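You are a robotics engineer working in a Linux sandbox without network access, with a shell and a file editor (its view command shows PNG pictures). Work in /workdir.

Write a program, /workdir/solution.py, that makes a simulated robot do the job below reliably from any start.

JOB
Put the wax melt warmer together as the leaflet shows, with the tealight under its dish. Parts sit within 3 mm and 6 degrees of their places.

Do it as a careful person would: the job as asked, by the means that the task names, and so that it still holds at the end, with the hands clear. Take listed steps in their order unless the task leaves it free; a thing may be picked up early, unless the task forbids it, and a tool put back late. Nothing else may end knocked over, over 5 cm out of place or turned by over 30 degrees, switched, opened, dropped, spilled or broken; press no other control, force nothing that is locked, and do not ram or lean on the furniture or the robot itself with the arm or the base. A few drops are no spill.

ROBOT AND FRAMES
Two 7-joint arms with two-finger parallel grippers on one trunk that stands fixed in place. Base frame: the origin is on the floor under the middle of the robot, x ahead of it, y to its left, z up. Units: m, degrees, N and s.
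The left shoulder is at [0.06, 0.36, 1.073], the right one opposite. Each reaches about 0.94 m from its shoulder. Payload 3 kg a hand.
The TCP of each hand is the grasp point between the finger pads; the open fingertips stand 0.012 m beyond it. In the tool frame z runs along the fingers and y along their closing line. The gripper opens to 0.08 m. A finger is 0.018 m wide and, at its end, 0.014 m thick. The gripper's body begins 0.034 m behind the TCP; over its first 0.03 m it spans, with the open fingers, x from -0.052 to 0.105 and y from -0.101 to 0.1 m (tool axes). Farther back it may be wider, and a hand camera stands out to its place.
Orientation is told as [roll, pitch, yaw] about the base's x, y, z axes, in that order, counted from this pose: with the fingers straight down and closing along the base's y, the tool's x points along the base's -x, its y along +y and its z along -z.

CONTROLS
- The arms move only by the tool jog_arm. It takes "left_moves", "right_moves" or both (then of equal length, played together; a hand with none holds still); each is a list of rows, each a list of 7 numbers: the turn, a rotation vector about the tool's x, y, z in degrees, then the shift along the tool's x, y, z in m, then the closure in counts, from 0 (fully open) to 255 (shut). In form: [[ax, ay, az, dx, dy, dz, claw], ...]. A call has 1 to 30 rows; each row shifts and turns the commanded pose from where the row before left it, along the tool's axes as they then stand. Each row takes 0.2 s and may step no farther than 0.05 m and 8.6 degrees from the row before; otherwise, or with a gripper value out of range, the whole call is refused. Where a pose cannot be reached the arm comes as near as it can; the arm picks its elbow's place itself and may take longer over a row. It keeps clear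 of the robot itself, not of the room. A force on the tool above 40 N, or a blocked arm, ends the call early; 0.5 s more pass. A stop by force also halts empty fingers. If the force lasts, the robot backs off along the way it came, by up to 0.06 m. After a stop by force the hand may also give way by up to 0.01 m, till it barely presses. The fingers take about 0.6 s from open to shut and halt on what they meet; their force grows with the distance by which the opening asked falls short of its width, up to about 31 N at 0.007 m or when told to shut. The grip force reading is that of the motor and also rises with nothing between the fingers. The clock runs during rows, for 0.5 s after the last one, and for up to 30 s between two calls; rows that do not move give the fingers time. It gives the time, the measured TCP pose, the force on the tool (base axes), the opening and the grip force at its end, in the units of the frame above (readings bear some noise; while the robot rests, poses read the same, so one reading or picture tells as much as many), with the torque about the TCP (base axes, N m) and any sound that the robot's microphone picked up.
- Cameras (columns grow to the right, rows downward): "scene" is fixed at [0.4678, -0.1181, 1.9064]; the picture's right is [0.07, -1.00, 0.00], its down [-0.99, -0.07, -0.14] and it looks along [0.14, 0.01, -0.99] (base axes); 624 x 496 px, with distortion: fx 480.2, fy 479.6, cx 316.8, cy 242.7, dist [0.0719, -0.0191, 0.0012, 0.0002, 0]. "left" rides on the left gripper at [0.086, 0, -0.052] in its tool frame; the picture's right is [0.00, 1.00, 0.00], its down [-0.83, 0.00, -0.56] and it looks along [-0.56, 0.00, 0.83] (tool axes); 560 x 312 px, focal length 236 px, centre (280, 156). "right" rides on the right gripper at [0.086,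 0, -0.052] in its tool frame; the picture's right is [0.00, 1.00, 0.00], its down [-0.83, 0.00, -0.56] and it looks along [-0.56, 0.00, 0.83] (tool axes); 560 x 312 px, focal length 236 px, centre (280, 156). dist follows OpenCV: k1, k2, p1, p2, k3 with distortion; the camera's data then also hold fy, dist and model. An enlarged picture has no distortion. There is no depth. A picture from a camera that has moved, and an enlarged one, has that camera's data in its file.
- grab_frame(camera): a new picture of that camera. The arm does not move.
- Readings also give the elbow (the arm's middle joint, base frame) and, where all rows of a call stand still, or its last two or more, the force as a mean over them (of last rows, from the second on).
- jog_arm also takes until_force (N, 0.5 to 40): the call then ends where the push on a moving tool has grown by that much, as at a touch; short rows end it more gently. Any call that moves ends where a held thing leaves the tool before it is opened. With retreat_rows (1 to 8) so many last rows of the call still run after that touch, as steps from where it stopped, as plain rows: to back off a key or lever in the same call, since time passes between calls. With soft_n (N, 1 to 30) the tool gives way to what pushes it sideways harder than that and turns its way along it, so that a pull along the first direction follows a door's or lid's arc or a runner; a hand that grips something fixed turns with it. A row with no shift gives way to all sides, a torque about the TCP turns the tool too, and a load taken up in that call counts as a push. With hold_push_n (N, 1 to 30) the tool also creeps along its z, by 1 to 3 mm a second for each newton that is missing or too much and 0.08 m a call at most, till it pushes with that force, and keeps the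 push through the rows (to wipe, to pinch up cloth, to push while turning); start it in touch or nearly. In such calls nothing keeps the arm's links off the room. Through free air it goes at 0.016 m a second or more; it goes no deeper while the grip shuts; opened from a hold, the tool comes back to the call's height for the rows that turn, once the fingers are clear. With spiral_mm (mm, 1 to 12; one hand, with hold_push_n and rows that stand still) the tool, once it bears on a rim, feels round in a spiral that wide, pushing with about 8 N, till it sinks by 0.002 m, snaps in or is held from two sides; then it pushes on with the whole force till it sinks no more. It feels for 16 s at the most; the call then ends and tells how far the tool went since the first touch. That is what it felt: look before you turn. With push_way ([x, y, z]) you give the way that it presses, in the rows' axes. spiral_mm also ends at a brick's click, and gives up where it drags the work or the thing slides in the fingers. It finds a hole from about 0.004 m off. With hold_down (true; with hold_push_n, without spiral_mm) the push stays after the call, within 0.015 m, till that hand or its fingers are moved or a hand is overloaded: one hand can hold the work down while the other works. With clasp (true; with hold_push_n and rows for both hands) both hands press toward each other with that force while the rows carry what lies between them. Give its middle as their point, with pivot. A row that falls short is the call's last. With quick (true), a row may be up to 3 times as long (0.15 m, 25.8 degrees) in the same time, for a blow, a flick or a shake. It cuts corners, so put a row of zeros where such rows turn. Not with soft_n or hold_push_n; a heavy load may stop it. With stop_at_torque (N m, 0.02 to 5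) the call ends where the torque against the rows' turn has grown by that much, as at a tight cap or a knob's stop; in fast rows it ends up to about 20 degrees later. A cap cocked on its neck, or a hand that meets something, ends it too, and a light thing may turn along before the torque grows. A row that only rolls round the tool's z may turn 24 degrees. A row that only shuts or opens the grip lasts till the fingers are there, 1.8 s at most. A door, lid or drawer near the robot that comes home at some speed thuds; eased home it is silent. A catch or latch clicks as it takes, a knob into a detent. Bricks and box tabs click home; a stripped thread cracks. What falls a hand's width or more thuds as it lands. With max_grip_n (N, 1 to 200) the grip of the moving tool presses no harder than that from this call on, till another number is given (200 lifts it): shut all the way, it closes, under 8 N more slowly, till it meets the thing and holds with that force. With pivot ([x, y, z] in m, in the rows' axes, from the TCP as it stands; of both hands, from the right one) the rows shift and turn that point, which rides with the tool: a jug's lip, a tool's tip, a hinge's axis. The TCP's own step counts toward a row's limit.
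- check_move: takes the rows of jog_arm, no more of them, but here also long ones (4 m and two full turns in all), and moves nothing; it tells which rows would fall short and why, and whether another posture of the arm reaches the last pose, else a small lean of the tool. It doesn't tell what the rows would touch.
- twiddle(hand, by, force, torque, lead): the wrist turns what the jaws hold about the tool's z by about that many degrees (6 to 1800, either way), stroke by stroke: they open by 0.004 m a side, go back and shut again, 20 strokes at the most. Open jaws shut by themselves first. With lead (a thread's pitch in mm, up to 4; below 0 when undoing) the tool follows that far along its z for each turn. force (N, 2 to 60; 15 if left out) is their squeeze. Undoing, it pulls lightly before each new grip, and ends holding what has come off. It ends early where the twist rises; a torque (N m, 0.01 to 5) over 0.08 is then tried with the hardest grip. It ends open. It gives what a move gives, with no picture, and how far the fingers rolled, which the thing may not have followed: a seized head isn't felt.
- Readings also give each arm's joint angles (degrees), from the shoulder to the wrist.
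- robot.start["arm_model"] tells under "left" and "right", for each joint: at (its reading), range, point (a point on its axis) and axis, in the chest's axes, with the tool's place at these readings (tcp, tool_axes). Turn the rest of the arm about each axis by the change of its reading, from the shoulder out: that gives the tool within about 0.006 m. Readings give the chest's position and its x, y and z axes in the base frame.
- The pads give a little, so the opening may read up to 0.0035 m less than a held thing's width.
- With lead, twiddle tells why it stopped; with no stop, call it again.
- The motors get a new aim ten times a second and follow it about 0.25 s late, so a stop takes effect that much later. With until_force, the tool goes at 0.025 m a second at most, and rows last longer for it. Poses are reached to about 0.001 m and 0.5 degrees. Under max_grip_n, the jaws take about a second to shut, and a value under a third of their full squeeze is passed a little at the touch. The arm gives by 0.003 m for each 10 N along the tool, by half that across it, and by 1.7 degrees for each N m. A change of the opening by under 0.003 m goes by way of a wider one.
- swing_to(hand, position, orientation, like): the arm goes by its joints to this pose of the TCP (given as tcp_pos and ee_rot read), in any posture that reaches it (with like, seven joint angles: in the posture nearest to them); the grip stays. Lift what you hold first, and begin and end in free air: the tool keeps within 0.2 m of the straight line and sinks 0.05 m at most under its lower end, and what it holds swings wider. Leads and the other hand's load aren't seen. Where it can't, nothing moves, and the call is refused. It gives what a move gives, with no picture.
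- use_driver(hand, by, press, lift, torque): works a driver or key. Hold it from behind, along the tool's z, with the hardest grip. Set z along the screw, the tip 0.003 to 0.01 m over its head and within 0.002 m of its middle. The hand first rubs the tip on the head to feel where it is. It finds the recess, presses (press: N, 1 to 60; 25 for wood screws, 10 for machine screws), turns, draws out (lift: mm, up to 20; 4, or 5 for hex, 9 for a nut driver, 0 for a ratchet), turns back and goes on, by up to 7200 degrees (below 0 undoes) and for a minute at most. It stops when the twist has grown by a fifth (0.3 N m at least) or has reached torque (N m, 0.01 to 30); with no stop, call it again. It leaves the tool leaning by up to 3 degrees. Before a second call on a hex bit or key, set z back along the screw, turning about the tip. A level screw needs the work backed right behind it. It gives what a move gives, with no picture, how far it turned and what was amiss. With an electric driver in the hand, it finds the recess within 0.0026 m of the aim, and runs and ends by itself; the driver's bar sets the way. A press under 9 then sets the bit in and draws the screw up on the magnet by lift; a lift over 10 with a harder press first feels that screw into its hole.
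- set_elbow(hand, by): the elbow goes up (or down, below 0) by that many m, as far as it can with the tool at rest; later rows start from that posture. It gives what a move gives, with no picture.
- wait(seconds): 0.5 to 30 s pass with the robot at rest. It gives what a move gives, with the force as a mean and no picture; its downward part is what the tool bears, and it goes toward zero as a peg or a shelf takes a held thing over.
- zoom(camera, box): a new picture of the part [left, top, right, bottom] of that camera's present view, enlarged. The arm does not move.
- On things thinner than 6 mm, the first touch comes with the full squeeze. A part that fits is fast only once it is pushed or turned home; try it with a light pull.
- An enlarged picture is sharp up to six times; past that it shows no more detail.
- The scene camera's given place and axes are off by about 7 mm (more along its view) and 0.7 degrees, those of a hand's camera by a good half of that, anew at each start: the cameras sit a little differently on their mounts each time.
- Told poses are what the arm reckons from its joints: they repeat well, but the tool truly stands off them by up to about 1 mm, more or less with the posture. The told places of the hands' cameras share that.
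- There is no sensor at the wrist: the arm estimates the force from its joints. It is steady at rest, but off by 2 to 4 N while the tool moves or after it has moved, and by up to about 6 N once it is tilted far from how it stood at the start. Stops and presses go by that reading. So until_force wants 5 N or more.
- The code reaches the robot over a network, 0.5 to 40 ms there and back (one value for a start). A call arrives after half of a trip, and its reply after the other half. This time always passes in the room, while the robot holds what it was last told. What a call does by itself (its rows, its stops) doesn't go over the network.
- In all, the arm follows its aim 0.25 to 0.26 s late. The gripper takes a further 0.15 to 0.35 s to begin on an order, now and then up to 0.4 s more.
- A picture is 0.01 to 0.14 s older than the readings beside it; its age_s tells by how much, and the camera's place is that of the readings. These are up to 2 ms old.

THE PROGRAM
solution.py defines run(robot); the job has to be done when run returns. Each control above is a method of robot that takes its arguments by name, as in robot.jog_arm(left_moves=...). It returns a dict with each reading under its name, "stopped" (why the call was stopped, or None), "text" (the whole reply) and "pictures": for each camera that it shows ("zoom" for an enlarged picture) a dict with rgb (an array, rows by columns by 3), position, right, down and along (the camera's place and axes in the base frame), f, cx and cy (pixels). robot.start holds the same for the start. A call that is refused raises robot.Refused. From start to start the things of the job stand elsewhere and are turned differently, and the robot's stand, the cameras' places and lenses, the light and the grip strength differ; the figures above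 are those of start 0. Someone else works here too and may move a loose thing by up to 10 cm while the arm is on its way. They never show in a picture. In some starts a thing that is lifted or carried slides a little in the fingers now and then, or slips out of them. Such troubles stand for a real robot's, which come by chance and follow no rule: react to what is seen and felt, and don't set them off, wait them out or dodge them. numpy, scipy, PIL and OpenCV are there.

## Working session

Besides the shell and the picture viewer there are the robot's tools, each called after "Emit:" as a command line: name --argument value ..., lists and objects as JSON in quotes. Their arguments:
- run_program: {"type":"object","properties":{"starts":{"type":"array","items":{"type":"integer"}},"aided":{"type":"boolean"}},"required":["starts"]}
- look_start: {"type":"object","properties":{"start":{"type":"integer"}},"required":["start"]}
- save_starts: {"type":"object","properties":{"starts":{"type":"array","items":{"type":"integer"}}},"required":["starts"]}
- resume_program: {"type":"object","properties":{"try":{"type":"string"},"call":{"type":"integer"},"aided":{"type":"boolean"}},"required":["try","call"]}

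Start 0 reads:
t: 0.0
left_tcp_pos: [0.4844, 0.0197, 1.1818]
left_ee_rot: [0.0, 0.0, 0.0]
left_ft_force: [0.0, 0.0, 0.0]
left_ft_torque: [0.0, 0.0, 0.0]
left_opening: 0.0799
left_finger_force: 0.0
left_joint angles: [33.0, -3.4, 5.5, 106.2, 0.3, 77.2, 38.5]
left_elbow: [0.1091, 0.3188, 1.3931]
right_tcp_pos: [0.4464, -0.3867, 1.1994]
right_ee_rot: [0.0, 0.1, 0.0]
right_ft_force: [0.0, 0.0, 0.0]
right_ft_torque: [0.0, 0.0, 0.0]
right_opening: 0.0799
right_finger_force: 0.0
right_joint angles: [0.0, -31.2, -3.1, 130.3, -1.6, 80.9, -2.4]
right_elbow: [-0.033, -0.364, 1.3862]
chest position: [0.0, -0.0001, 1.073]
chest axes: [[1.0, 0.0, 0.0], [0.0, 1.0, 0.0], [0.0, 0.0, 1.0]]
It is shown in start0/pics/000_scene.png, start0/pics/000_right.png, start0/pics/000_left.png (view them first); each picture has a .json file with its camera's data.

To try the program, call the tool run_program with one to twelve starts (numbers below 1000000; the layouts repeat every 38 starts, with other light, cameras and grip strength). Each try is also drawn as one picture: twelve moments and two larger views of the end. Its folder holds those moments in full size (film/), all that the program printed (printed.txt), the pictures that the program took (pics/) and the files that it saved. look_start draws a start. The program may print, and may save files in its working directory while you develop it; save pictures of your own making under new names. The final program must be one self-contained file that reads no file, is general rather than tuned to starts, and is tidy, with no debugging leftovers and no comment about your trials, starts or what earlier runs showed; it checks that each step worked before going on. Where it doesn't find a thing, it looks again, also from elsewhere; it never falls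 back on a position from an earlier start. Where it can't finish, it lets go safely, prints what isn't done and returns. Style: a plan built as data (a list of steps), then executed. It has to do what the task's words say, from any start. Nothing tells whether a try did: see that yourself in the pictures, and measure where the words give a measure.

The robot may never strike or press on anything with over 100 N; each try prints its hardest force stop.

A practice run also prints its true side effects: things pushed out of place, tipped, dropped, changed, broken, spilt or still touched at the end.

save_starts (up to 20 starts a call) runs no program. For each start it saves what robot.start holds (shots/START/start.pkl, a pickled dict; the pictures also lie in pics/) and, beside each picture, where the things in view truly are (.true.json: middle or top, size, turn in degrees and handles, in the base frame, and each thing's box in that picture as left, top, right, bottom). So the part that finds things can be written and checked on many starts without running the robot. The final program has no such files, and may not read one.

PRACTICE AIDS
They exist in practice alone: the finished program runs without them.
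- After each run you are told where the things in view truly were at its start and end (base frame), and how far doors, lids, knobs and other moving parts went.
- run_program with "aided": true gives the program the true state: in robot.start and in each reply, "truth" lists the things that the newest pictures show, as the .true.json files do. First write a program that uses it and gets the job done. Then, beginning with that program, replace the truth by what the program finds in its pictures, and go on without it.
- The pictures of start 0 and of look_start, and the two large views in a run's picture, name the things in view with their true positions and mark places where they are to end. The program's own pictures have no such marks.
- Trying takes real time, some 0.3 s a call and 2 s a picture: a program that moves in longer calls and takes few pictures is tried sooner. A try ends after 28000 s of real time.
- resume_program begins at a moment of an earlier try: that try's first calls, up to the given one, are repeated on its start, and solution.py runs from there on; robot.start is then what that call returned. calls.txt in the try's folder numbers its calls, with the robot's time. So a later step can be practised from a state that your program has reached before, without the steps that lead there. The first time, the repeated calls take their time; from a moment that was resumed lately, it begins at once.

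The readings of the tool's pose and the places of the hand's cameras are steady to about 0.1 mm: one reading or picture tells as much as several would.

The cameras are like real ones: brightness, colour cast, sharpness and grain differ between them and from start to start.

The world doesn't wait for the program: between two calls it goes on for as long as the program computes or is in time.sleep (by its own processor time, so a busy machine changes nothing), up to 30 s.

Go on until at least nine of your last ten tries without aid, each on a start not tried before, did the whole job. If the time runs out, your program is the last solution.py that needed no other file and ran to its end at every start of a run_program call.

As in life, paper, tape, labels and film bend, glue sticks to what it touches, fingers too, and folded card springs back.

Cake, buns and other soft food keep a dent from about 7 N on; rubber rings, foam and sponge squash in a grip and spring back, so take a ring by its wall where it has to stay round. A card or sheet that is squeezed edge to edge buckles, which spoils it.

```bash
cd /workdir; ls -laR . | head -50; cat start0/pics/*.json; nproc; python3 -c "import cv2,scipy,numpy;print(cv2.__version__,scipy.__version__,numpy.__version__)"
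```

```text
.:
total 16
drwxr-xr-x  4 agent agent 4096 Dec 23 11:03 .
drwxr-xr-x 22 root  root  4096 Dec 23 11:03 ..
drwxr-xr-x  2 agent agent 4096 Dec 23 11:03 pics
drwxr-xr-x  3 agent agent 4096 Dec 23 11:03 start0

./pics:
total 8
drwxr-xr-x 2 agent agent 4096 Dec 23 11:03 .
drwxr-xr-x 4 agent agent 4096 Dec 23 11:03 ..

./start0:
total 12
drwxr-xr-x 3 agent agent 4096 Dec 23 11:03 .
drwxr-xr-x 4 agent agent 4096 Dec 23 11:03 ..
drwxr-xr-x 2 agent agent 4096 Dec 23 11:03 pics

./start0/pics:
total 952
drwxr-xr-x 2 agent agent   4096 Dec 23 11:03 .
drwxr-xr-x 3 agent agent   4096 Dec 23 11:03 ..
-rw-r--r-- 1 agent agent    195 Jan  1  1970 000_left.json
-rw-r--r-- 1 agent agent 221967 Jan  1  1970 000_left.png
-rw-r--r-- 1 agent agent    190 Jan  1  1970 000_right.json
-rw-r--r-- 1 agent agent 279040 Jan  1  1970 000_right.png
-rw-r--r-- 1 agent agent    276 Jan  1  1970 000_scene.json
-rw-r--r-- 1 agent agent 445884 Jan  1  1970 000_scene.png
{"position": [0.3978, 0.0193, 1.2329], "right": [-0.0005, 1.0, 0.0007], "down": [0.8266, 0.0001, 0.5628], "along": [0.5628, 0.0009, -0.8266], "f": 236.2, "cx": 280.0, "cy": 156.0, "age_s": 0.056}{"position": [0.36, -0.3866, 1.251], "right": [-0.0009, 1.0, 0.0005], "down": [0.827, 0.0005, 0.5622], "along": [0.5622, 0.001, -0.827], "f": 236.2, "cx": 280.0, "cy": 156.0, "age_s": 0.049}{"position": [0.4678, -0.1181, 1.9064], "right": [0.071, -0.9975, 0.0], "down": [-0.9881, -0.0704, -0.1368], "along": [0.1364, 0.0097, -0.9906], "f": 480.2, "cx": 316.8, "cy": 242.7, "fy": 479.6, "dist": [0.0719, -0.0191, 0.0012, 0.0002, 0], "model": "radial", "age_s": 0.037}2
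4.12.0 1.16.1 2.3.5
```

View /workdir/start0/pics/000_scene.png

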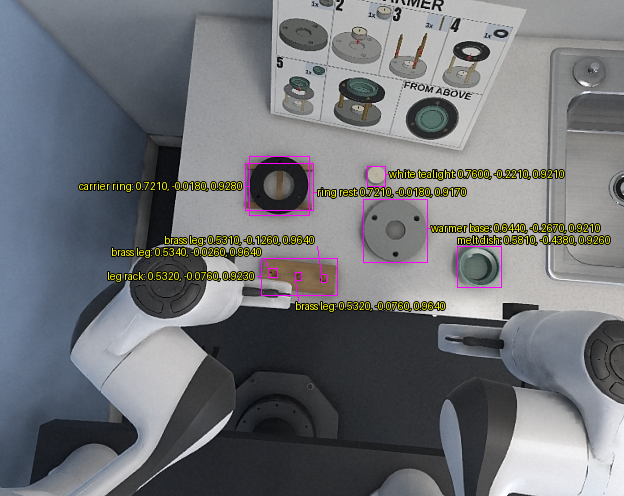

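View /workdir/start0/pics/000_right.png

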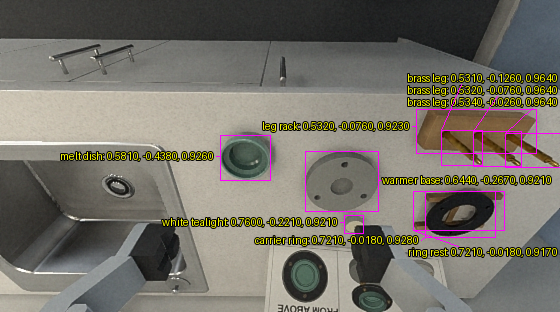

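View /workdir/start0/pics/000_left.png

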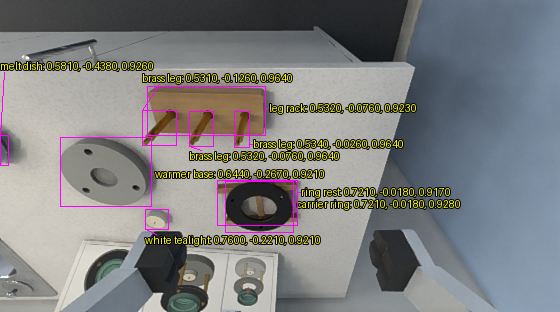

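Emit:
save_starts --starts '[0,1,2,3,4,5,6,7,8,9,10,11,12,13,14,15,16,17,18,19]'

```text
shots/0: start.pkl, pics/000_scene.true.json, pics/000_right.true.json, pics/000_left.true.json
shots/1: start.pkl, pics/000_scene.true.json, pics/000_right.true.json, pics/000_left.true.json
shots/2: start.pkl, pics/000_scene.true.json, pics/000_right.true.json, pics/000_left.true.json
shots/3: start.pkl, pics/000_scene.true.json, pics/000_right.true.json, pics/000_left.true.json
shots/4: start.pkl, pics/000_scene.true.json, pics/000_right.true.json, pics/000_left.true.json
shots/5: start.pkl, pics/000_scene.true.json, pics/000_right.true.json, pics/000_left.true.json
shots/6: start.pkl, pics/000_scene.true.json, pics/000_right.true.json, pics/000_left.true.json
shots/7: start.pkl, pics/000_scene.true.json, pics/000_right.true.json, pics/000_left.true.json
shots/8: start.pkl, pics/000_scene.true.json, pics/000_right.true.json, pics/000_left.true.json
shots/9: start.pkl, pics/000_scene.true.json, pics/000_right.true.json, pics/000_left.true.json
shots/10: start.pkl, pics/000_scene.true.json, pics/000_right.true.json, pics/000_left.true.json
shots/11: start.pkl, pics/000_scene.true.json, pics/000_right.true.json, pics/000_left.true.json
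shots/12: start.pkl, pics/000_scene.true.json, pics/000_right.true.json, pics/000_left.true.json
shots/13: start.pkl, pics/000_scene.true.json, pics/000_right.true.json, pics/000_left.true.json
shots/14: start.pkl, pics/000_scene.true.json, pics/000_right.true.json, pics/000_left.true.json
shots/15: start.pkl, pics/000_scene.true.json, pics/000_right.true.json, pics/000_left.true.json
shots/16: start.pkl, pics/000_scene.true.json, pics/000_right.true.json, pics/000_left.true.json
shots/17: start.pkl, pics/000_scene.true.json, pics/000_right.true.json, pics/000_left.true.json
shots/18: start.pkl, pics/000_scene.true.json, pics/000_right.true.json, pics/000_left.true.json
shots/19: start.pkl, pics/000_scene.true.json, pics/000_right.true.json, pics/000_left.true.json
```

```bash
cd /workdir; ls -R shots | head -30; cat shots/0/pics/*scene*.true.json; python3 -c "
import pickle
d=pickle.load(open('shots/0/start.pkl','rb'))
for k,v in d.items():
    if k!='pictures': print(k,':',v)
for k,v in d['pictures'].items(): print(k,{a:(b if a!='rgb' else b.shape) for a,b in v.items()})
"
```

```text
shots:
0
1
10
11
12
13
14
15
16
17
18
19
2
3
4
5
6
7
8
9

shots/0:
pics
start.pkl

shots/0/pics:
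000_left.json
000_left.png
000_left.true.json
{"time_s": 0.0, "things": [{"name": "warmer base", "centre": [0.644, -0.267, 0.921], "size": [0.13, 0.13, 0.022], "yaw": 93.0, "tilt": 0, "foot_top_z": [0.91, 0.932], "box": [363, 199, 427, 262]}, {"name": "white tealight", "centre": [0.76, -0.221, 0.921], "size": [0.038, 0.038, 0.022], "yaw": 165.0, "tilt": 0, "foot_top_z": [0.91, 0.931], "box": [367, 166, 385, 186]}, {"name": "brass leg", "centre": [0.534, -0.026, 0.964], "size": [0.01, 0.01, 0.1], "yaw": -92.0, "tilt": 0, "foot_top_z": [0.914, 1.014], "box": [268, 268, 277, 277]}, {"name": "brass leg", "centre": [0.532, -0.076, 0.964], "size": [0.01, 0.01, 0.1], "yaw": -92.0, "tilt": 0, "foot_top_z": [0.914, 1.014], "box": [295, 272, 301, 280]}, {"name": "brass leg", "centre": [0.531, -0.126, 0.964], "size": [0.01, 0.01, 0.1], "yaw": -92.0, "tilt": 0, "foot_top_z": [0.914, 1.014], "box": [321, 274, 326, 282]}, {"name": "carrier ring", "centre": [0.721, -0.018, 0.928], "size": [0.124, 0.124, 0.008], "yaw": -87.0, "tilt": 0, "foot_top_z": [0.924, 0.932], "box": [249, 156, 309, 215]}, {"name": "melt dish", "centre": [0.581, -0.438, 0.926], "size": [0.082, 0.082, 0.032], "yaw": -38.0, "tilt": 0, "foot_top_z": [0.91, 0.942], "box": [457, 246, 501, 287]}, {"name": "leg rack", "centre": [0.532, -0.076, 0.923], "size": [0.15, 0.06, 0.026], "yaw": -92.0, "tilt": 0, "foot_top_z": [0.91, 0.936], "box": [261, 258, 337, 295]}, {"name": "ring rest", "centre": [0.721, -0.018, 0.917], "size": [0.14, 0.096, 0.014], "yaw": -87.0, "tilt": 0, "foot_top_z": [0.91, 0.924], "box": [245, 163, 313, 210]}]}stopped : None
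text : t: 0.0
left_tcp_pos: [0.4844, 0.0197, 1.1818]
left_ee_rot: [0.0, 0.0, 0.0]
left_ft_force: [0.0, 0.0, 0.0]
left_ft_torque: [0.0, 0.0, 0.0]
left_opening: 0.0799
left_finger_force: 0.0
left_joint angles: [33.0, -3.4, 5.5, 106.2, 0.3, 77.2, 38.5]
left_elbow: [0.1091, 0.3188, 1.3931]
right_tcp_pos: [0.4464, -0.3867, 1.1994]
right_ee_rot: [0.0, 0.1, 0.0]
right_ft_force: [0.0, 0.0, 0.0]
right_ft_torque: [0.0, 0.0, 0.0]
right_opening: 0.0799
right_finger_force: 0.0
right_joint angles: [0.0, -31.2, -3.1, 130.3, -1.6, 80.9, -2.4]
right_elbow: [-0.033, -0.364, 1.3862]
chest position: [0.0, -0.0001, 1.073]
chest axes: [[1.0, 0.0, 0.0], [0.0, 1.0, 0.0], [0.0, 0.0, 1.0]]
t : 0.0
left_tcp_pos : [0.4844, 0.0197, 1.1818]
left_ee_rot : [0.0, 0.0, 0.0]
left_ft_force : [0.0, 0.0, 0.0]
left_ft_torque : [0.0, 0.0, 0.0]
left_opening : 0.0799
left_finger_force : 0.0
left_joint angles : [33.0, -3.4, 5.5, 106.2, 0.3, 77.2, 38.5]
left_elbow : [0.1091, 0.3188, 1.3931]
right_tcp_pos : [0.4464, -0.3867, 1.1994]
right_ee_rot : [0.0, 0.1, 0.0]
right_ft_force : [0.0, 0.0, 0.0]
right_ft_torque : [0.0, 0.0, 0.0]
right_opening : 0.0799
right_finger_force : 0.0
right_joint angles : [0.0, -31.2, -3.1, 130.3, -1.6, 80.9, -2.4]
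right_elbow : [-0.033, -0.364, 1.3862]
chest position : [0.0, -0.0001, 1.073]
chest axes : [[1.0, 0.0, 0.0], [0.0, 1.0, 0.0], [0.0, 0.0, 1.0]]
arm_model : {'left': {'at': [33.0, -3.42, 5.55, 106.21, 0.34, 77.22, 38.48], 'range': [[-164.0, 164.0], [-99.0, 99.0], [-164.0, 164.0], [6.0, 174.0], [-164.0, 164.0], [-33.0, 179.0], [-209.0, 119.0]], 'point': [[0.06, 0.36, 0.0], [0.06, 0.36, 0.0], [0.0442, 0.3703, 0.3154], [0.1086, 0.3189, 0.3203], [0.4158, 0.0743, 0.3157], [0.4158, 0.0743, 0.3157], [0.4847, 0.0196, 0.2087]], 'axis': [[0.0, 0.0, -1.0], [0.5446, 0.8387, 0.0], [0.0501, -0.0325, -0.9982], [0.623, 0.7822, 0.0058], [-0.7636, 0.6065, 0.2216], [0.622, 0.783, 0.0001], [0.0003, -0.0003, 1.0]], 'slides': [False, False, False, False, False, False, False], 'tcp': [0.4846, 0.0196, 0.1087], 'tool_axes': [[-1.0, -0.0003, 0.0003], [-0.0003, 1.0, 0.0003], [-0.0003, 0.0003, -1.0]]}, 'right': {'at': [-0.02, -31.2, -3.07, 130.27, -1.62, 80.94, -2.42], 'range': [[-164.0, 164.0], [-99.0, 99.0], [-164.0, 164.0], [6.0, 174.0], [-164.0, 164.0], [-33.0, 179.0], [-209.0, 119.0]], 'point': [[0.06, -0.36, 0.0], [0.06, -0.36, 0.0], [-0.1037, -0.3599, 0.2703], [-0.0332, -0.3644, 0.313], [0.3585, -0.3831, 0.3336], [0.3585, -0.3831, 0.3336], [0.4464, -0.3868, 0.2265]], 'axis': [[0.0, 0.0, 1.0], [0.0003, 1.0, 0.0], [-0.518, 0.0002, 0.8554], [0.0462, 0.9985, 0.0278], [0.9865, -0.0412, -0.1583], [0.0417, 0.9991, -0.0001], [-0.0009, 0.0, -1.0]], 'slides': [False, False, False, False, False, False, False], 'tcp': [0.4463, -0.3868, 0.1265], 'tool_axes': [[-1.0, -0.0005, 0.0009], [-0.0005, 1.0, 0.0], [-0.0009, 0.0, -1.0]]}}
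scene {'position': array([ 0.4678, -0.1181,  1.9064]), 'right': array([ 0.071 , -0.9975,  0.    ]), 'down': array([-0.9881, -0.0704, -0.1368]), 'along': array([ 0.1364,  0.0097, -0.9906]), 'f': 480.2, 'cx': 316.8, 'cy': 242.7, 'fy': 479.6, 'dist': array([ 0.0719, -0.0191,  0.0012,  0.0002,  0.    ]), 'model': 'radial', 'age_s': 0.037, 'rgb': (496, 624, 3)}
right {'position': array([ 0.36  , -0.3866,  1.251 ]), 'right': array([-9.e-04,  1.e+00,  5.e-04]), 'down': array([8.270e-01, 5.000e-04, 5.622e-01]), 'along': array([ 0.5622,  0.001 , -0.827 ]), 'f': 236.2, 'cx': 280.0, 'cy': 156.0, 'age_s': 0.049, 'rgb': (312, 560, 3)}
left {'position': array([0.3978, 0.0193, 1.2329]), 'right': array([-5.e-04,  1.e+00,  7.e-04]), 'down': array([8.266e-01, 1.000e-04, 5.628e-01]), 'along': array([ 0.5628,  0.0009, -0.8266]), 'f': 236.2, 'cx': 280.0, 'cy': 156.0, 'age_s': 0.056, 'rgb': (312, 560, 3)}
```

Emit:
save_starts --starts '[20,21,22,23,24,25,26,27,28,29,30,31,32,33,34,35,36,37]'

```text
shots/20: start.pkl, pics/000_scene.true.json, pics/000_right.true.json, pics/000_left.true.json
shots/21: start.pkl, pics/000_scene.true.json, pics/000_right.true.json, pics/000_left.true.json
shots/22: start.pkl, pics/000_scene.true.json, pics/000_right.true.json, pics/000_left.true.json
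shots/23: start.pkl, pics/000_scene.true.json, pics/000_right.true.json, pics/000_left.true.json
shots/24: start.pkl, pics/000_scene.true.json, pics/000_right.true.json, pics/000_left.true.json
shots/25: start.pkl, pics/000_scene.true.json, pics/000_right.true.json, pics/000_left.true.json
shots/26: start.pkl, pics/000_scene.true.json, pics/000_right.true.json, pics/000_left.true.json
shots/27: start.pkl, pics/000_scene.true.json, pics/000_right.true.json, pics/000_left.true.json
shots/28: start.pkl, pics/000_scene.true.json, pics/000_right.true.json, pics/000_left.true.json
shots/29: start.pkl, pics/000_scene.true.json, pics/000_right.true.json, pics/000_left.true.json
shots/30: start.pkl, pics/000_scene.true.json, pics/000_right.true.json, pics/000_left.true.json
shots/31: start.pkl, pics/000_scene.true.json, pics/000_right.true.json, pics/000_left.true.json
shots/32: start.pkl, pics/000_scene.true.json, pics/000_right.true.json, pics/000_left.true.json
shots/33: start.pkl, pics/000_scene.true.json, pics/000_right.true.json, pics/000_left.true.json
shots/34: start.pkl, pics/000_scene.true.json, pics/000_right.true.json, pics/000_left.true.json
shots/35: start.pkl, pics/000_scene.true.json, pics/000_right.true.json, pics/000_left.true.json
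shots/36: start.pkl, pics/000_scene.true.json, pics/000_right.true.json, pics/000_left.true.json
shots/37: start.pkl, pics/000_scene.true.json, pics/000_right.true.json, pics/000_left.true.json
```

```bash
cd /workdir; mkdir -p tmp; cat > tmp/list.py <<'E'
import json,pickle,numpy as np,sys
from PIL import Image
ims=[]
for s in range(38):
    try: d=pickle.load(open(f'shots/{s}/start.pkl','rb'))
    except Exception as e: continue
    T={}
    for c in ['scene','left','right']:
        for t in json.load(open(f'shots/{s}/pics/000_{c}.true.json'))['things']:
            T.setdefault((t['name'],tuple(t['centre'])),(t,[]))[1].append(c[0])
    print('==',s,d['left_tcp_pos'],d['right_tcp_pos'],d['chest position'],d['pictures']['scene']['position'],d['pictures']['scene']['f'])
    for (n,c),(t,cs) in T.items(): print('   ',n,c,t['size'],t['yaw'],t['tilt'],t['foot_top_z'],''.join(cs))
    ims.append(d['pictures']['scene']['rgb'])
for k in range(0,len(ims),6):
    g=ims[k:k+6]
    while len(g)<6:g.append(np.zeros_like(g[0]))
    Image.fromarray(np.vstack([np.hstack(g[:3]),np.hstack(g[3:])])).save(f'tmp/sheet{k//6}.png')
E
python3 tmp/list.py > tmp/list.txt; head -130 tmp/list.txt
```

```text
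== 0 [0.4844, 0.0197, 1.1818] [0.4464, -0.3867, 1.1994] [0.0, -0.0001, 1.073] [ 0.4678 -0.1181  1.9064] 480.2
    warmer base (0.644, -0.267, 0.921) [0.13, 0.13, 0.022] 93.0 0 [0.91, 0.932] slr
    white tealight (0.76, -0.221, 0.921) [0.038, 0.038, 0.022] 165.0 0 [0.91, 0.931] slr
    brass leg (0.534, -0.026, 0.964) [0.01, 0.01, 0.1] -92.0 0 [0.914, 1.014] slr
    brass leg (0.532, -0.076, 0.964) [0.01, 0.01, 0.1] -92.0 0 [0.914, 1.014] slr
    brass leg (0.531, -0.126, 0.964) [0.01, 0.01, 0.1] -92.0 0 [0.914, 1.014] slr
    carrier ring (0.721, -0.018, 0.928) [0.124, 0.124, 0.008] -87.0 0 [0.924, 0.932] slr
    melt dish (0.581, -0.438, 0.926) [0.082, 0.082, 0.032] -38.0 0 [0.91, 0.942] slr
    leg rack (0.532, -0.076, 0.923) [0.15, 0.06, 0.026] -92.0 0 [0.91, 0.936] slr
    ring rest (0.721, -0.018, 0.917) [0.14, 0.096, 0.014] -87.0 0 [0.91, 0.924] slr
== 1 [0.4851, -0.0044, 1.2172] [0.399, -0.3564, 1.2046] [-0.0001, 0.0, 1.073] [ 0.4567 -0.5254  1.8584] 593.0
    warmer base (0.677, -0.272, 0.921) [0.13, 0.13, 0.022] -95.0 0 [0.91, 0.932] slr
    white tealight (0.552, -0.319, 0.921) [0.038, 0.038, 0.022] -167.0 0 [0.91, 0.931] slr
    brass leg (0.564, 0.005, 0.964) [0.01, 0.01, 0.1] -108.0 0 [0.914, 1.014] slr
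    brass leg (0.549, -0.043, 0.964) [0.01, 0.01, 0.1] -108.0 0 [0.914, 1.014] slr
    brass leg (0.534, -0.091, 0.964) [0.01, 0.01, 0.1] -108.0 0 [0.914, 1.014] slr
    carrier ring (0.767, -0.077, 0.928) [0.124, 0.124, 0.008] -95.0 0 [0.924, 0.932] slr
    melt dish (0.657, -0.424, 0.926) [0.082, 0.082, 0.032] -180.0 0 [0.91, 0.942] slr
    leg rack (0.549, -0.043, 0.923) [0.15, 0.06, 0.026] -108.0 0 [0.91, 0.936] slr
    ring rest (0.767, -0.077, 0.917) [0.14, 0.096, 0.014] -95.0 0 [0.91, 0.924] slr
== 2 [0.605, 0.0154, 1.163] [0.3952, -0.3379, 1.1708] [-0.0, -0.0001, 1.0732] [ 0.2051 -0.3581  2.2068] 663.6
    warmer base (0.68, -0.277, 0.921) [0.13, 0.13, 0.022] -82.0 0 [0.91, 0.932] slr
    white tealight (0.75, -0.398, 0.921) [0.038, 0.038, 0.022] -58.0 0 [0.91, 0.931] slr
    brass leg (0.542, 0.025, 0.964) [0.01, 0.01, 0.1] -88.0 0 [0.914, 1.014] slr
    brass leg (0.544, -0.025, 0.964) [0.01, 0.01, 0.1] -88.0 0 [0.914, 1.014] slr
    brass leg (0.545, -0.075, 0.964) [0.01, 0.01, 0.1] -88.0 0 [0.914, 1.014] slr
    carrier ring (0.745, -0.08, 0.928) [0.124, 0.124, 0.008] -86.0 0 [0.924, 0.932] slr
    melt dish (0.6, -0.433, 0.926) [0.082, 0.082, 0.032] 53.0 0 [0.91, 0.942] slr
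    leg rack (0.544, -0.025, 0.923) [0.15, 0.06, 0.026] -88.0 0 [0.91, 0.936] slr
    ring rest (0.745, -0.08, 0.917) [0.14, 0.096, 0.014] -86.0 0 [0.91, 0.924] slr
== 3 [0.5558, 0.0669, 1.2609] [0.5058, -0.4161, 1.2257] [-0.0, -0.0, 1.073] [ 0.5938 -0.8435  1.6736] 602.1
    warmer base (0.715, -0.283, 0.921) [0.13, 0.13, 0.022] 99.0 0 [0.91, 0.932] slr
    white tealight (0.546, -0.385, 0.921) [0.038, 0.038, 0.022] 50.0 0 [0.91, 0.931] slr
    brass leg (0.575, 0.034, 0.964) [0.01, 0.01, 0.1] -97.0 0 [0.914, 1.014] slr
    brass leg (0.569, -0.015, 0.964) [0.01, 0.01, 0.1] -97.0 0 [0.914, 1.014] slr
    brass leg (0.563, -0.065, 0.964) [0.01, 0.01, 0.1] -97.0 0 [0.914, 1.014] slr
    carrier ring (0.723, -0.052, 0.928) [0.124, 0.124, 0.008] -87.0 0 [0.924, 0.932] slr
    melt dish (0.573, -0.192, 0.926) [0.082, 0.082, 0.032] 103.0 0 [0.91, 0.942] slr
    leg rack (0.569, -0.015, 0.923) [0.15, 0.06, 0.026] -97.0 0 [0.91, 0.936] slr
    ring rest (0.723, -0.052, 0.917) [0.14, 0.096, 0.014] -87.0 0 [0.91, 0.924] slr
== 4 [0.5678, 0.0452, 1.236] [0.389, -0.354, 1.2274] [-0.0001, 0.0001, 1.0732] [ 0.4529 -0.4366  1.8681] 569.5
    warmer base (0.807, -0.277, 0.921) [0.13, 0.13, 0.022] 35.0 0 [0.91, 0.932] slr
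    white tealight (0.73, -0.428, 0.921) [0.038, 0.038, 0.022] 150.0 0 [0.91, 0.931] slr
    brass leg (0.662, -0.012, 0.964) [0.01, 0.01, 0.1] -86.0 0 [0.914, 1.014] slr
    brass leg (0.666, -0.061, 0.964) [0.01, 0.01, 0.1] -86.0 0 [0.914, 1.014] slr
    brass leg (0.669, -0.111, 0.964) [0.01, 0.01, 0.1] -86.0 0 [0.914, 1.014] slr
    carrier ring (0.795, -0.001, 0.928) [0.124, 0.124, 0.008] -104.0 0 [0.924, 0.932] slr
    melt dish (0.644, -0.305, 0.926) [0.082, 0.082, 0.032] -78.0 0 [0.91, 0.942] slr
    leg rack (0.666, -0.061, 0.923) [0.15, 0.06, 0.026] -86.0 0 [0.91, 0.936] slr
    ring rest (0.795, -0.001, 0.917) [0.14, 0.096, 0.014] -104.0 0 [0.91, 0.924] slr
== 5 [0.5961, 0.0954, 1.1801] [0.4781, -0.3633, 1.2224] [-0.0, 0.0003, 1.073] [ 0.4078 -0.1095  1.9176] 489.0
    warmer base (0.69, -0.242, 0.921) [0.13, 0.13, 0.022] 46.0 0 [0.91, 0.932] slr
    white tealight (0.555, -0.227, 0.921) [0.038, 0.038, 0.022] -44.0 0 [0.91, 0.931] slr
    brass leg (0.551, 0.029, 0.964) [0.01, 0.01, 0.1] -93.0 0 [0.914, 1.014] slr
    brass leg (0.549, -0.021, 0.964) [0.01, 0.01, 0.1] -93.0 0 [0.914, 1.014] slr
    brass leg (0.546, -0.071, 0.964) [0.01, 0.01, 0.1] -93.0 0 [0.914, 1.014] slr
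    carrier ring (0.716, -0.024, 0.928) [0.124, 0.124, 0.008] -78.0 0 [0.924, 0.932] slr
    melt dish (0.67, -0.448, 0.926) [0.082, 0.082, 0.032] 12.0 0 [0.91, 0.942] slr
    leg rack (0.549, -0.021, 0.923) [0.15, 0.06, 0.026] -93.0 0 [0.91, 0.936] slr
    ring rest (0.716, -0.024, 0.917) [0.14, 0.096, 0.014] -78.0 0 [0.91, 0.924] slr
== 6 [0.4844, 0.032, 1.2193] [0.4572, -0.3998, 1.1608] [0.0, -0.0, 1.0731] [ 0.5277 -0.2138  1.912 ] 656.7
    warmer base (0.753, -0.245, 0.921) [0.13, 0.13, 0.022] -105.0 0 [0.91, 0.932] slr
    white tealight (0.68, -0.524, 0.921) [0.038, 0.038, 0.022] 49.0 0 [0.91, 0.931] slr
    brass leg (0.682, 0.056, 0.964) [0.01, 0.01, 0.1] -92.0 0 [0.914, 1.014] slr
    brass leg (0.68, 0.006, 0.964) [0.01, 0.01, 0.1] -92.0 0 [0.914, 1.014] slr
    brass leg (0.678, -0.044, 0.964) [0.01, 0.01, 0.1] -92.0 0 [0.914, 1.014] slr
    carrier ring (0.839, -0.064, 0.928) [0.124, 0.124, 0.008] -91.0 0 [0.924, 0.932] slr
    melt dish (0.826, -0.436, 0.926) [0.082, 0.082, 0.032] 116.0 0 [0.91, 0.942] slr
    leg rack (0.68, 0.006, 0.923) [0.15, 0.06, 0.026] -92.0 0 [0.91, 0.936] slr
== 7 [0.5579, 0.0428, 1.2397] [0.4043, -0.4102, 1.2352] [0.0, 0.0001, 1.0732] [ 0.2766 -0.1469  1.8955] 587.0
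    warmer base (0.656, -0.297, 0.921) [0.13, 0.13, 0.022] -109.0 0 [0.91, 0.932] slr
    white tealight (0.574, -0.495, 0.921) [0.038, 0.038, 0.022] -93.0 0 [0.91, 0.931] slr
    brass leg (0.543, -0.018, 0.964) [0.01, 0.01, 0.1] -74.0 0 [0.914, 1.014] slr
    brass leg (0.557, -0.066, 0.964) [0.01, 0.01, 0.1] -74.0 0 [0.914, 1.014] slr
    brass leg (0.571, -0.114, 0.964) [0.01, 0.01, 0.1] -74.0 0 [0.914, 1.014] slr
    carrier ring (0.723, -0.089, 0.928) [0.124, 0.124, 0.008] -92.0 0 [0.924, 0.932] slr
    melt dish (0.702, -0.463, 0.926) [0.082, 0.082, 0.032] 129.0 0 [0.91, 0.942] slr
    leg rack (0.557, -0.066, 0.923) [0.15, 0.06, 0.026] -74.0 0 [0.91, 0.936] slr
    ring rest (0.723, -0.089, 0.917) [0.14, 0.096, 0.014] -92.0 0 [0.91, 0.924] slr
== 8 [0.5517, 0.0989, 1.1638] [0.4071, -0.3184, 1.1892] [-0.0, -0.0001, 1.0731] [ 0.5489 -0.3043  1.8894] 466.7
    warmer base (0.832, -0.27, 0.921) [0.13, 0.13, 0.022] 75.0 0 [0.91, 0.932] slr
    white tealight (0.633, -0.262, 0.921) [0.038, 0.038, 0.022] 132.0 0 [0.91, 0.931] slr
    brass leg (0.653, -0.051, 0.964) [0.01, 0.01, 0.1] -90.0 0 [0.914, 1.014] slr
    brass leg (0.653, -0.101, 0.964) [0.01, 0.01, 0.1] -90.0 0 [0.914, 1.014] slr
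    brass leg (0.653, -0.151, 0.964) [0.01, 0.01, 0.1] -90.0 0 [0.914, 1.014] slr
    carrier ring (0.78, -0.088, 0.928) [0.124, 0.124, 0.008] -76.0 0 [0.924, 0.932] slr
    melt dish (0.696, -0.453, 0.926) [0.082, 0.082, 0.032] -1.0 0 [0.91, 0.942] slr
    leg rack (0.653, -0.101, 0.923) [0.15, 0.06, 0.026] -90.0 0 [0.91, 0.936] slr
    ring rest (0.78, -0.088, 0.917) [0.14, 0.096, 0.014] -76.0 0 [0.91, 0.924] slr
== 9 [0.5685, 0.0452, 1.22] [0.4125, -0.3514, 1.2083] [-0.0, -0.0, 1.073] [ 0.587  -0.279   1.9552] 615.9
    warmer base (0.826, -0.228, 0.921) [0.13, 0.13, 0.022] -93.0 0 [0.91, 0.932] slr
    white tealight (0.679, -0.315, 0.921) [0.038, 0.038, 0.022] 69.0 0 [0.91, 0.931] slr
    brass leg (0.7, -0.048, 0.964) [0.01, 0.01, 0.1] -84.0 0 [0.914, 1.014] slr
    brass leg (0.704, -0.098, 0.964) [0.01, 0.01, 0.1] -84.0 0 [0.914, 1.014] slr
    brass leg (0.709, -0.148, 0.964) [0.01, 0.01, 0.1] -84.0 0 [0.914, 1.014] slr
    carrier ring (0.873, -0.039, 0.928) [0.124, 0.124, 0.008] -94.0 0 [0.924, 0.932] slr
    melt dish (0.816, -0.422, 0.926) [0.082, 0.082, 0.032] 3.0 0 [0.91, 0.942] slr
    leg rack (0.704, -0.098, 0.923) [0.15, 0.06, 0.026] -84.0 0 [0.91, 0.936] slr
    ring rest (0.873, -0.039, 0.917) [0.14, 0.096, 0.014] -94.0 0 [0.91, 0.924] slr
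== 10 [0.5293, 0.1044, 1.2432] [0.3857, -0.3829, 1.1657] [0.0001, -0.0, 1.0731] [ 0.4883 -0.3428  1.9239] 557.5
    warmer base (0.839, -0.316, 0.921) [0.13, 0.13, 0.022] 11.0 0 [0.91, 0.932] slr
    white tealight (0.655, -0.263, 0.921) [0.038, 0.038, 0.022] 14.0 0 [0.91, 0.931] slr
    brass leg (0.681, 0.014, 0.964) [0.01, 0.01, 0.1] -88.0 0 [0.914, 1.014] slr
    brass leg (0.683, -0.036, 0.964) [0.01, 0.01, 0.1] -88.0 0 [0.914, 1.014] slr
    brass leg (0.684, -0.086, 0.964) [0.01, 0.01, 0.1] -88.0 0 [0.914, 1.014] slr
    carrier ring (0.839, -0.037, 0.928) [0.124, 0.124, 0.008] -62.0 0 [0.924, 0.932] slr
    melt dish (0.69, -0.39, 0.926) [0.082, 0.082, 0.032] 18.0 0 [0.91, 0.942] slr
    leg rack (0.683, -0.036, 0.923) [0.15, 0.06, 0.026] -88.0 0 [0.91, 0.936] slr
== 11 [0.5321, 0.0379, 1.1614] [0.5108, -0.4581, 1.2262] [0.0, 0.0001, 1.073] [ 0.4571 -0.2771  1.8917] 545.7
    warmer base (0.613, -0.295, 0.921) [0.13, 0.13, 0.022] -15.0 0 [0.91, 0.932] slr
    white tealight (0.745, -0.363, 0.921) [0.038, 0.038, 0.022] -150.0 0 [0.91, 0.931] slr
    brass leg (0.574, -0.005, 0.964) [0.01, 0.01, 0.1] -107.0 0 [0.914, 1.014] slr
    brass leg (0.56, -0.053, 0.964) [0.01, 0.01, 0.1] -107.0 0 [0.914, 1.014] slr
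    brass leg (0.545, -0.1, 0.964) [0.01, 0.01, 0.1] -107.0 0 [0.914, 1.014] slr
    carrier ring (0.707, -0.071, 0.928) [0.124, 0.124, 0.008] -70.0 0 [0.924, 0.932] slr
    melt dish (0.765, -0.484, 0.926) [0.082, 0.082, 0.032] 173.0 0 [0.91, 0.942] slr
    leg rack (0.56, -0.053, 0.923) [0.15, 0.06, 0.026] -107.0 0 [0.91, 0.936] slr
    ring rest (0.707, -0.071, 0.917) [0.14, 0.096, 0.014] -70.0 0 [0.91, 0.924] slr
== 12 [0.6185, 0.1163, 1.231] [0.4589, -0.4097, 1.2335] [0.0, 0.0002, 1.073] [ 0.5645 -0.2801  1.9022] 537.9
    warmer base (0.632, -0.251, 0.921) [0.13, 0.13, 0.022] 79.0 0 [0.91, 0.932] slr
    white tealight (0.743, -0.52, 0.921) [0.038, 0.038, 0.022] -127.0 0 [0.91, 0.931] slr
    brass leg (0.673, -0.005, 0.964) [0.01, 0.01, 0.1] -88.0 0 [0.914, 1.014] slr
    brass leg (0.675, -0.055, 0.964) [0.01, 0.01, 0.1] -88.0 0 [0.914, 1.014] slr
    brass leg (0.677, -0.105, 0.964) [0.01, 0.01, 0.1] -88.0 0 [0.914, 1.014] slr
    carrier ring (0.877, -0.136, 0.928) [0.124, 0.124, 0.008] -87.0 0 [0.924, 0.932] slr
    melt dish (0.848, -0.351, 0.926) [0.082, 0.082, 0.032] -174.0 0 [0.91, 0.942] slr
    leg rack (0.675, -0.055, 0.923) [0.15, 0.06, 0.026] -88.0 0 [0.91, 0.936] slr
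== 13 [0.4747, 0.1005, 1.2225] [0.5158, -0.3473, 1.1751] [-0.0002, -0.0001, 1.0731] [ 0.5025 -0.2688  1.931 ] 558.6
    warmer base (0.793, -0.242, 0.921) [0.13, 0.13, 0.022] 47.0 0 [0.91, 0.932] slr
    white tealight (0.642, -0.442, 0.921) [0.038, 0.038, 0.022] -158.0 0 [0.91, 0.931] slr
```

View /workdir/tmp/sheet0.png

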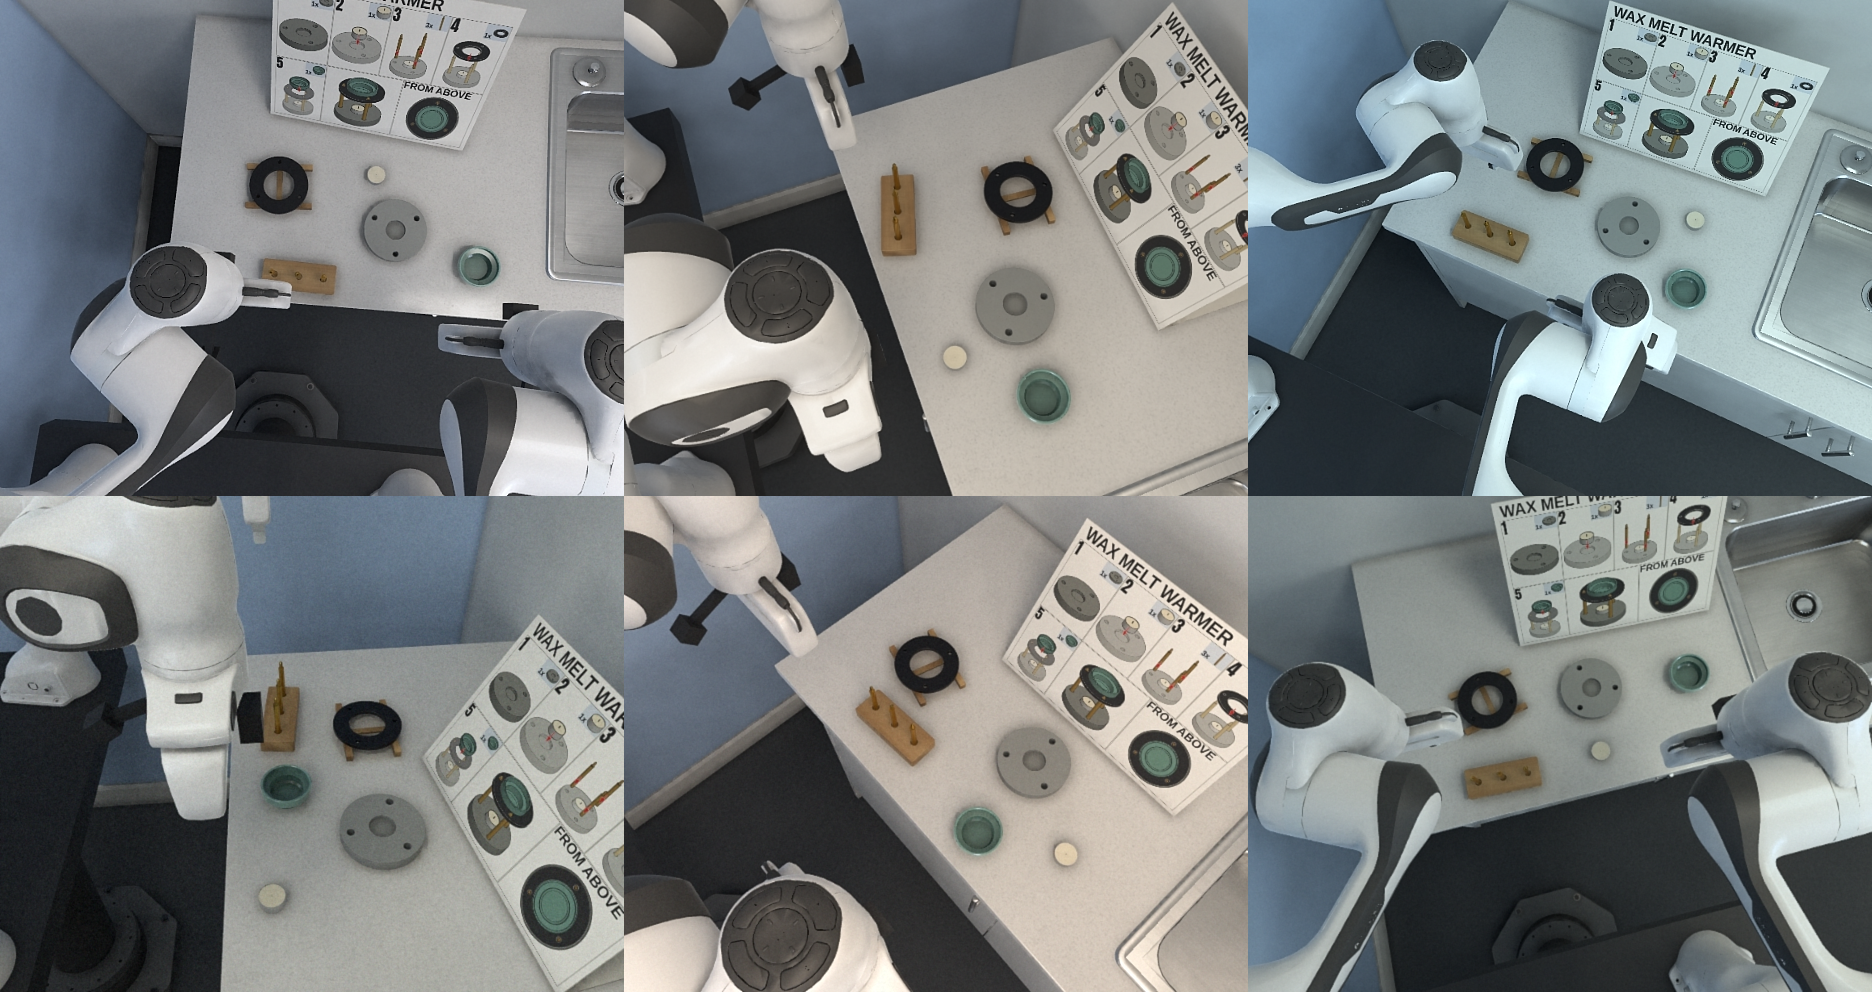

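```bash
cd /workdir; cat > tmp/l2.py <<'E'
import json,pickle,numpy as np,sys
sizes={}
for s in range(38):
    d=pickle.load(open(f'shots/{s}/start.pkl','rb'))
    T={}
    for c in ['scene','left','right']:
        for t in json.load(open(f'shots/{s}/pics/000_{c}.true.json'))['things']:
            T.setdefault(t['name'],(t,set()))[1].add(c[0])
            sizes.setdefault(t['name'],set()).add((tuple(t['size']),tuple(t['foot_top_z'])))
    print(s,' '.join('%s(%.2f,%.2f,%d)%s'%(n.split()[-1][:4],*t['centre'][:2],t['yaw'],'' if len(cs)==3 else ''.join(cs)) for n,(t,cs) in T.items() if n not in('brass leg','ring rest')))
for k,v in sizes.items(): print(k,v)
E
python3 tmp/l2.py
```

```text
0 base(0.64,-0.27,93) teal(0.76,-0.22,165) ring(0.72,-0.02,-87) dish(0.58,-0.44,-38) rack(0.53,-0.08,-92)
1 base(0.68,-0.27,-95) teal(0.55,-0.32,-167) ring(0.77,-0.08,-95) dish(0.66,-0.42,-180) rack(0.55,-0.04,-108)
2 base(0.68,-0.28,-82) teal(0.75,-0.40,-58) ring(0.74,-0.08,-86) dish(0.60,-0.43,53) rack(0.54,-0.03,-88)
3 base(0.71,-0.28,99) teal(0.55,-0.39,50) ring(0.72,-0.05,-87) dish(0.57,-0.19,103) rack(0.57,-0.01,-97)
4 base(0.81,-0.28,35) teal(0.73,-0.43,150) ring(0.80,-0.00,-104) dish(0.64,-0.30,-78) rack(0.67,-0.06,-86)
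5 base(0.69,-0.24,46) teal(0.56,-0.23,-44) ring(0.72,-0.02,-78) dish(0.67,-0.45,12) rack(0.55,-0.02,-93)
6 base(0.75,-0.24,-105) teal(0.68,-0.52,49) ring(0.84,-0.06,-91) dish(0.83,-0.44,116) rack(0.68,0.01,-92)
7 base(0.66,-0.30,-109) teal(0.57,-0.49,-93) ring(0.72,-0.09,-92) dish(0.70,-0.46,129) rack(0.56,-0.07,-74)
8 base(0.83,-0.27,75) teal(0.63,-0.26,132) ring(0.78,-0.09,-76) dish(0.70,-0.45,-1) rack(0.65,-0.10,-90)
9 base(0.83,-0.23,-93) teal(0.68,-0.32,69) ring(0.87,-0.04,-94) dish(0.82,-0.42,3) rack(0.70,-0.10,-84)
10 base(0.84,-0.32,11) teal(0.66,-0.26,14) ring(0.84,-0.04,-62) dish(0.69,-0.39,18) rack(0.68,-0.04,-88)
11 base(0.61,-0.29,-15) teal(0.74,-0.36,-150) ring(0.71,-0.07,-70) dish(0.77,-0.48,173) rack(0.56,-0.05,-107)
12 base(0.63,-0.25,79) teal(0.74,-0.52,-127) ring(0.88,-0.14,-87) dish(0.85,-0.35,-174) rack(0.68,-0.06,-88)
13 base(0.79,-0.24,47) teal(0.64,-0.44,-158) ring(0.85,-0.03,-112) dish(0.76,-0.50,127) rack(0.63,-0.03,-89)
14 base(0.70,-0.29,166) teal(0.56,-0.36,-139) ring(0.71,-0.06,-96) dish(0.54,-0.24,-84) rack(0.59,-0.04,-90)
15 base(0.63,-0.30,153) teal(0.77,-0.31,126) ring(0.73,-0.09,-104) dish(0.72,-0.49,-24) rack(0.55,-0.10,-97)
16 base(0.73,-0.22,-3) teal(0.59,-0.23,-52) ring(0.72,-0.04,-107) dish(0.63,-0.39,155) rack(0.56,-0.10,-74)
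17 base(0.78,-0.23,96) teal(0.67,-0.30,-106) ring(0.85,-0.05,-100) dish(0.84,-0.46,-19) rack(0.68,-0.02,-87)
18 base(0.72,-0.21,-174) teal(0.59,-0.43,-160) ring(0.71,-0.01,-97) dish(0.74,-0.44,-109) rack(0.56,-0.04,-109)
19 base(0.72,-0.27,-29) teal(0.86,-0.33,124) ring(0.81,-0.07,-115) dish(0.78,-0.46,111) rack(0.64,-0.08,-90)
20 base(0.68,-0.24,170) teal(0.74,-0.44,-39) ring(0.84,-0.10,-95) dish(0.83,-0.30,-101) rack(0.65,-0.01,-109)
21 base(0.70,-0.24,-14) teal(0.77,-0.51,-125) ring(0.79,-0.01,-105) dish(0.80,-0.39,176) rack(0.65,-0.06,-99)
22 base(0.71,-0.26,173) teal(0.85,-0.22,-80) ring(0.81,-0.02,-94) dish(0.71,-0.47,136) rack(0.68,-0.07,-90)
23 base(0.75,-0.34,-170) teal(0.61,-0.39,-158) ring(0.72,-0.13,-113) dish(0.75,-0.52,-122) rack(0.59,-0.09,-84)
24 base(0.83,-0.28,-6) teal(0.69,-0.32,178) ring(0.80,-0.08,-87) dish(0.76,-0.46,-15)
25 base(0.73,-0.25,-154) teal(0.56,-0.20,-142) ring(0.71,-0.03,-68) dish(0.56,-0.39,-65) rack(0.56,-0.02,-79)
26 base(0.69,-0.25,98) teal(0.55,-0.36,-126) ring(0.73,-0.04,-94) dish(0.70,-0.41,11)
27 base(0.60,-0.33,180) teal(0.61,-0.48,-22) ring(0.72,-0.01,-107) dish(0.73,-0.17,-20) rack(0.57,-0.14,-78)
28 base(0.70,-0.29,163) teal(0.91,-0.29,-39) ring(0.82,-0.05,-120) dish(0.69,-0.47,-143) rack(0.66,-0.06,-88)
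29 base(0.67,-0.25,-177) teal(0.55,-0.38,138) ring(0.72,-0.04,-88) dish(0.79,-0.40,-57) rack(0.58,-0.07,-96)
30 base(0.72,-0.28,-86) teal(0.61,-0.40,115) ring(0.70,-0.05,-98) dish(0.72,-0.43,51) rack(0.58,-0.09,-92)
31 base(0.71,-0.21,11) teal(0.58,-0.26,-63) ring(0.67,-0.01,-91) dish(0.71,-0.44,146) rack(0.55,-0.03,-86)
32 base(0.66,-0.27,105) teal(0.54,-0.21,-161) ring(0.71,-0.05,-98) dish(0.62,-0.44,-10) rack(0.56,-0.04,-87)
33 base(0.69,-0.25,177) teal(0.57,-0.41,-176) ring(0.75,-0.04,-81) dish(0.68,-0.45,90) rack(0.57,-0.16,-89)
34 base(0.76,-0.28,-153) teal(0.62,-0.24,83) ring(0.74,-0.01,-80) dish(0.75,-0.48,-116) rack(0.60,-0.07,-81)
35 base(0.58,-0.24,174) teal(0.71,-0.26,14) ring(0.73,-0.01,-72) dish(0.61,-0.44,-125) rack(0.56,-0.03,-102)
36 base(0.68,-0.36,175) teal(0.64,-0.52,36) ring(0.79,-0.04,-81) dish(0.74,-0.19,-80) rack(0.58,-0.11,-92)
37 base(0.68,-0.23,89) teal(0.53,-0.22,-142) ring(0.69,-0.05,-91) dish(0.64,-0.42,-160) rack(0.57,-0.06,-103)
warmer base {((0.13, 0.13, 0.022), (0.91, 0.932))}
white tealight {((0.038, 0.038, 0.022), (0.91, 0.931))}
brass leg {((0.01, 0.01, 0.1), (0.914, 1.014))}
carrier ring {((0.124, 0.124, 0.008), (0.924, 0.932))}
melt dish {((0.082, 0.082, 0.032), (0.91, 0.942))}
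leg rack {((0.15, 0.06, 0.026), (0.91, 0.936))}
ring rest {((0.14, 0.096, 0.014), (0.91, 0.924))}
```

```bash
cd /workdir; cat > solution.py <<'E'
import numpy as np, pickle
from PIL import Image
def run(robot):
    tr=robot.start['truth']
    print(tr)
    def z(cam,box,name):
        r=robot.zoom(camera=cam,box=[int(b) for b in box])
        p=r['pictures']['zoom']
        print(name,r['text'],{k:(v if k!='rgb' else v.shape) for k,v in p.items()}, list(r.keys()))
        Image.fromarray(p['rgb']).save(name+'.png')
    z('scene',[330,0,590,200],'leaf')
    z('scene',[345,15,465,110],'leaf1')
    z('scene',[440,45,575,145],'leaf2')
    z('scene',[330,80,460,170],'leaf3')
    z('scene',[440,110,545,195],'leaf4')
    z('scene',[260,125,355,205],'ring')
    z('scene',[335,185,425,265],'base')
    z('scene',[195,195,290,270],'rack')
    z('scene',[400,255,475,315],'dish')
    r=robot.jog_arm(left_moves=[[0,0,0,0,0,0,0]])
    print(r['text'], r['pictures'].keys(), r.get('truth'))
E
```

```text
(no output)
```

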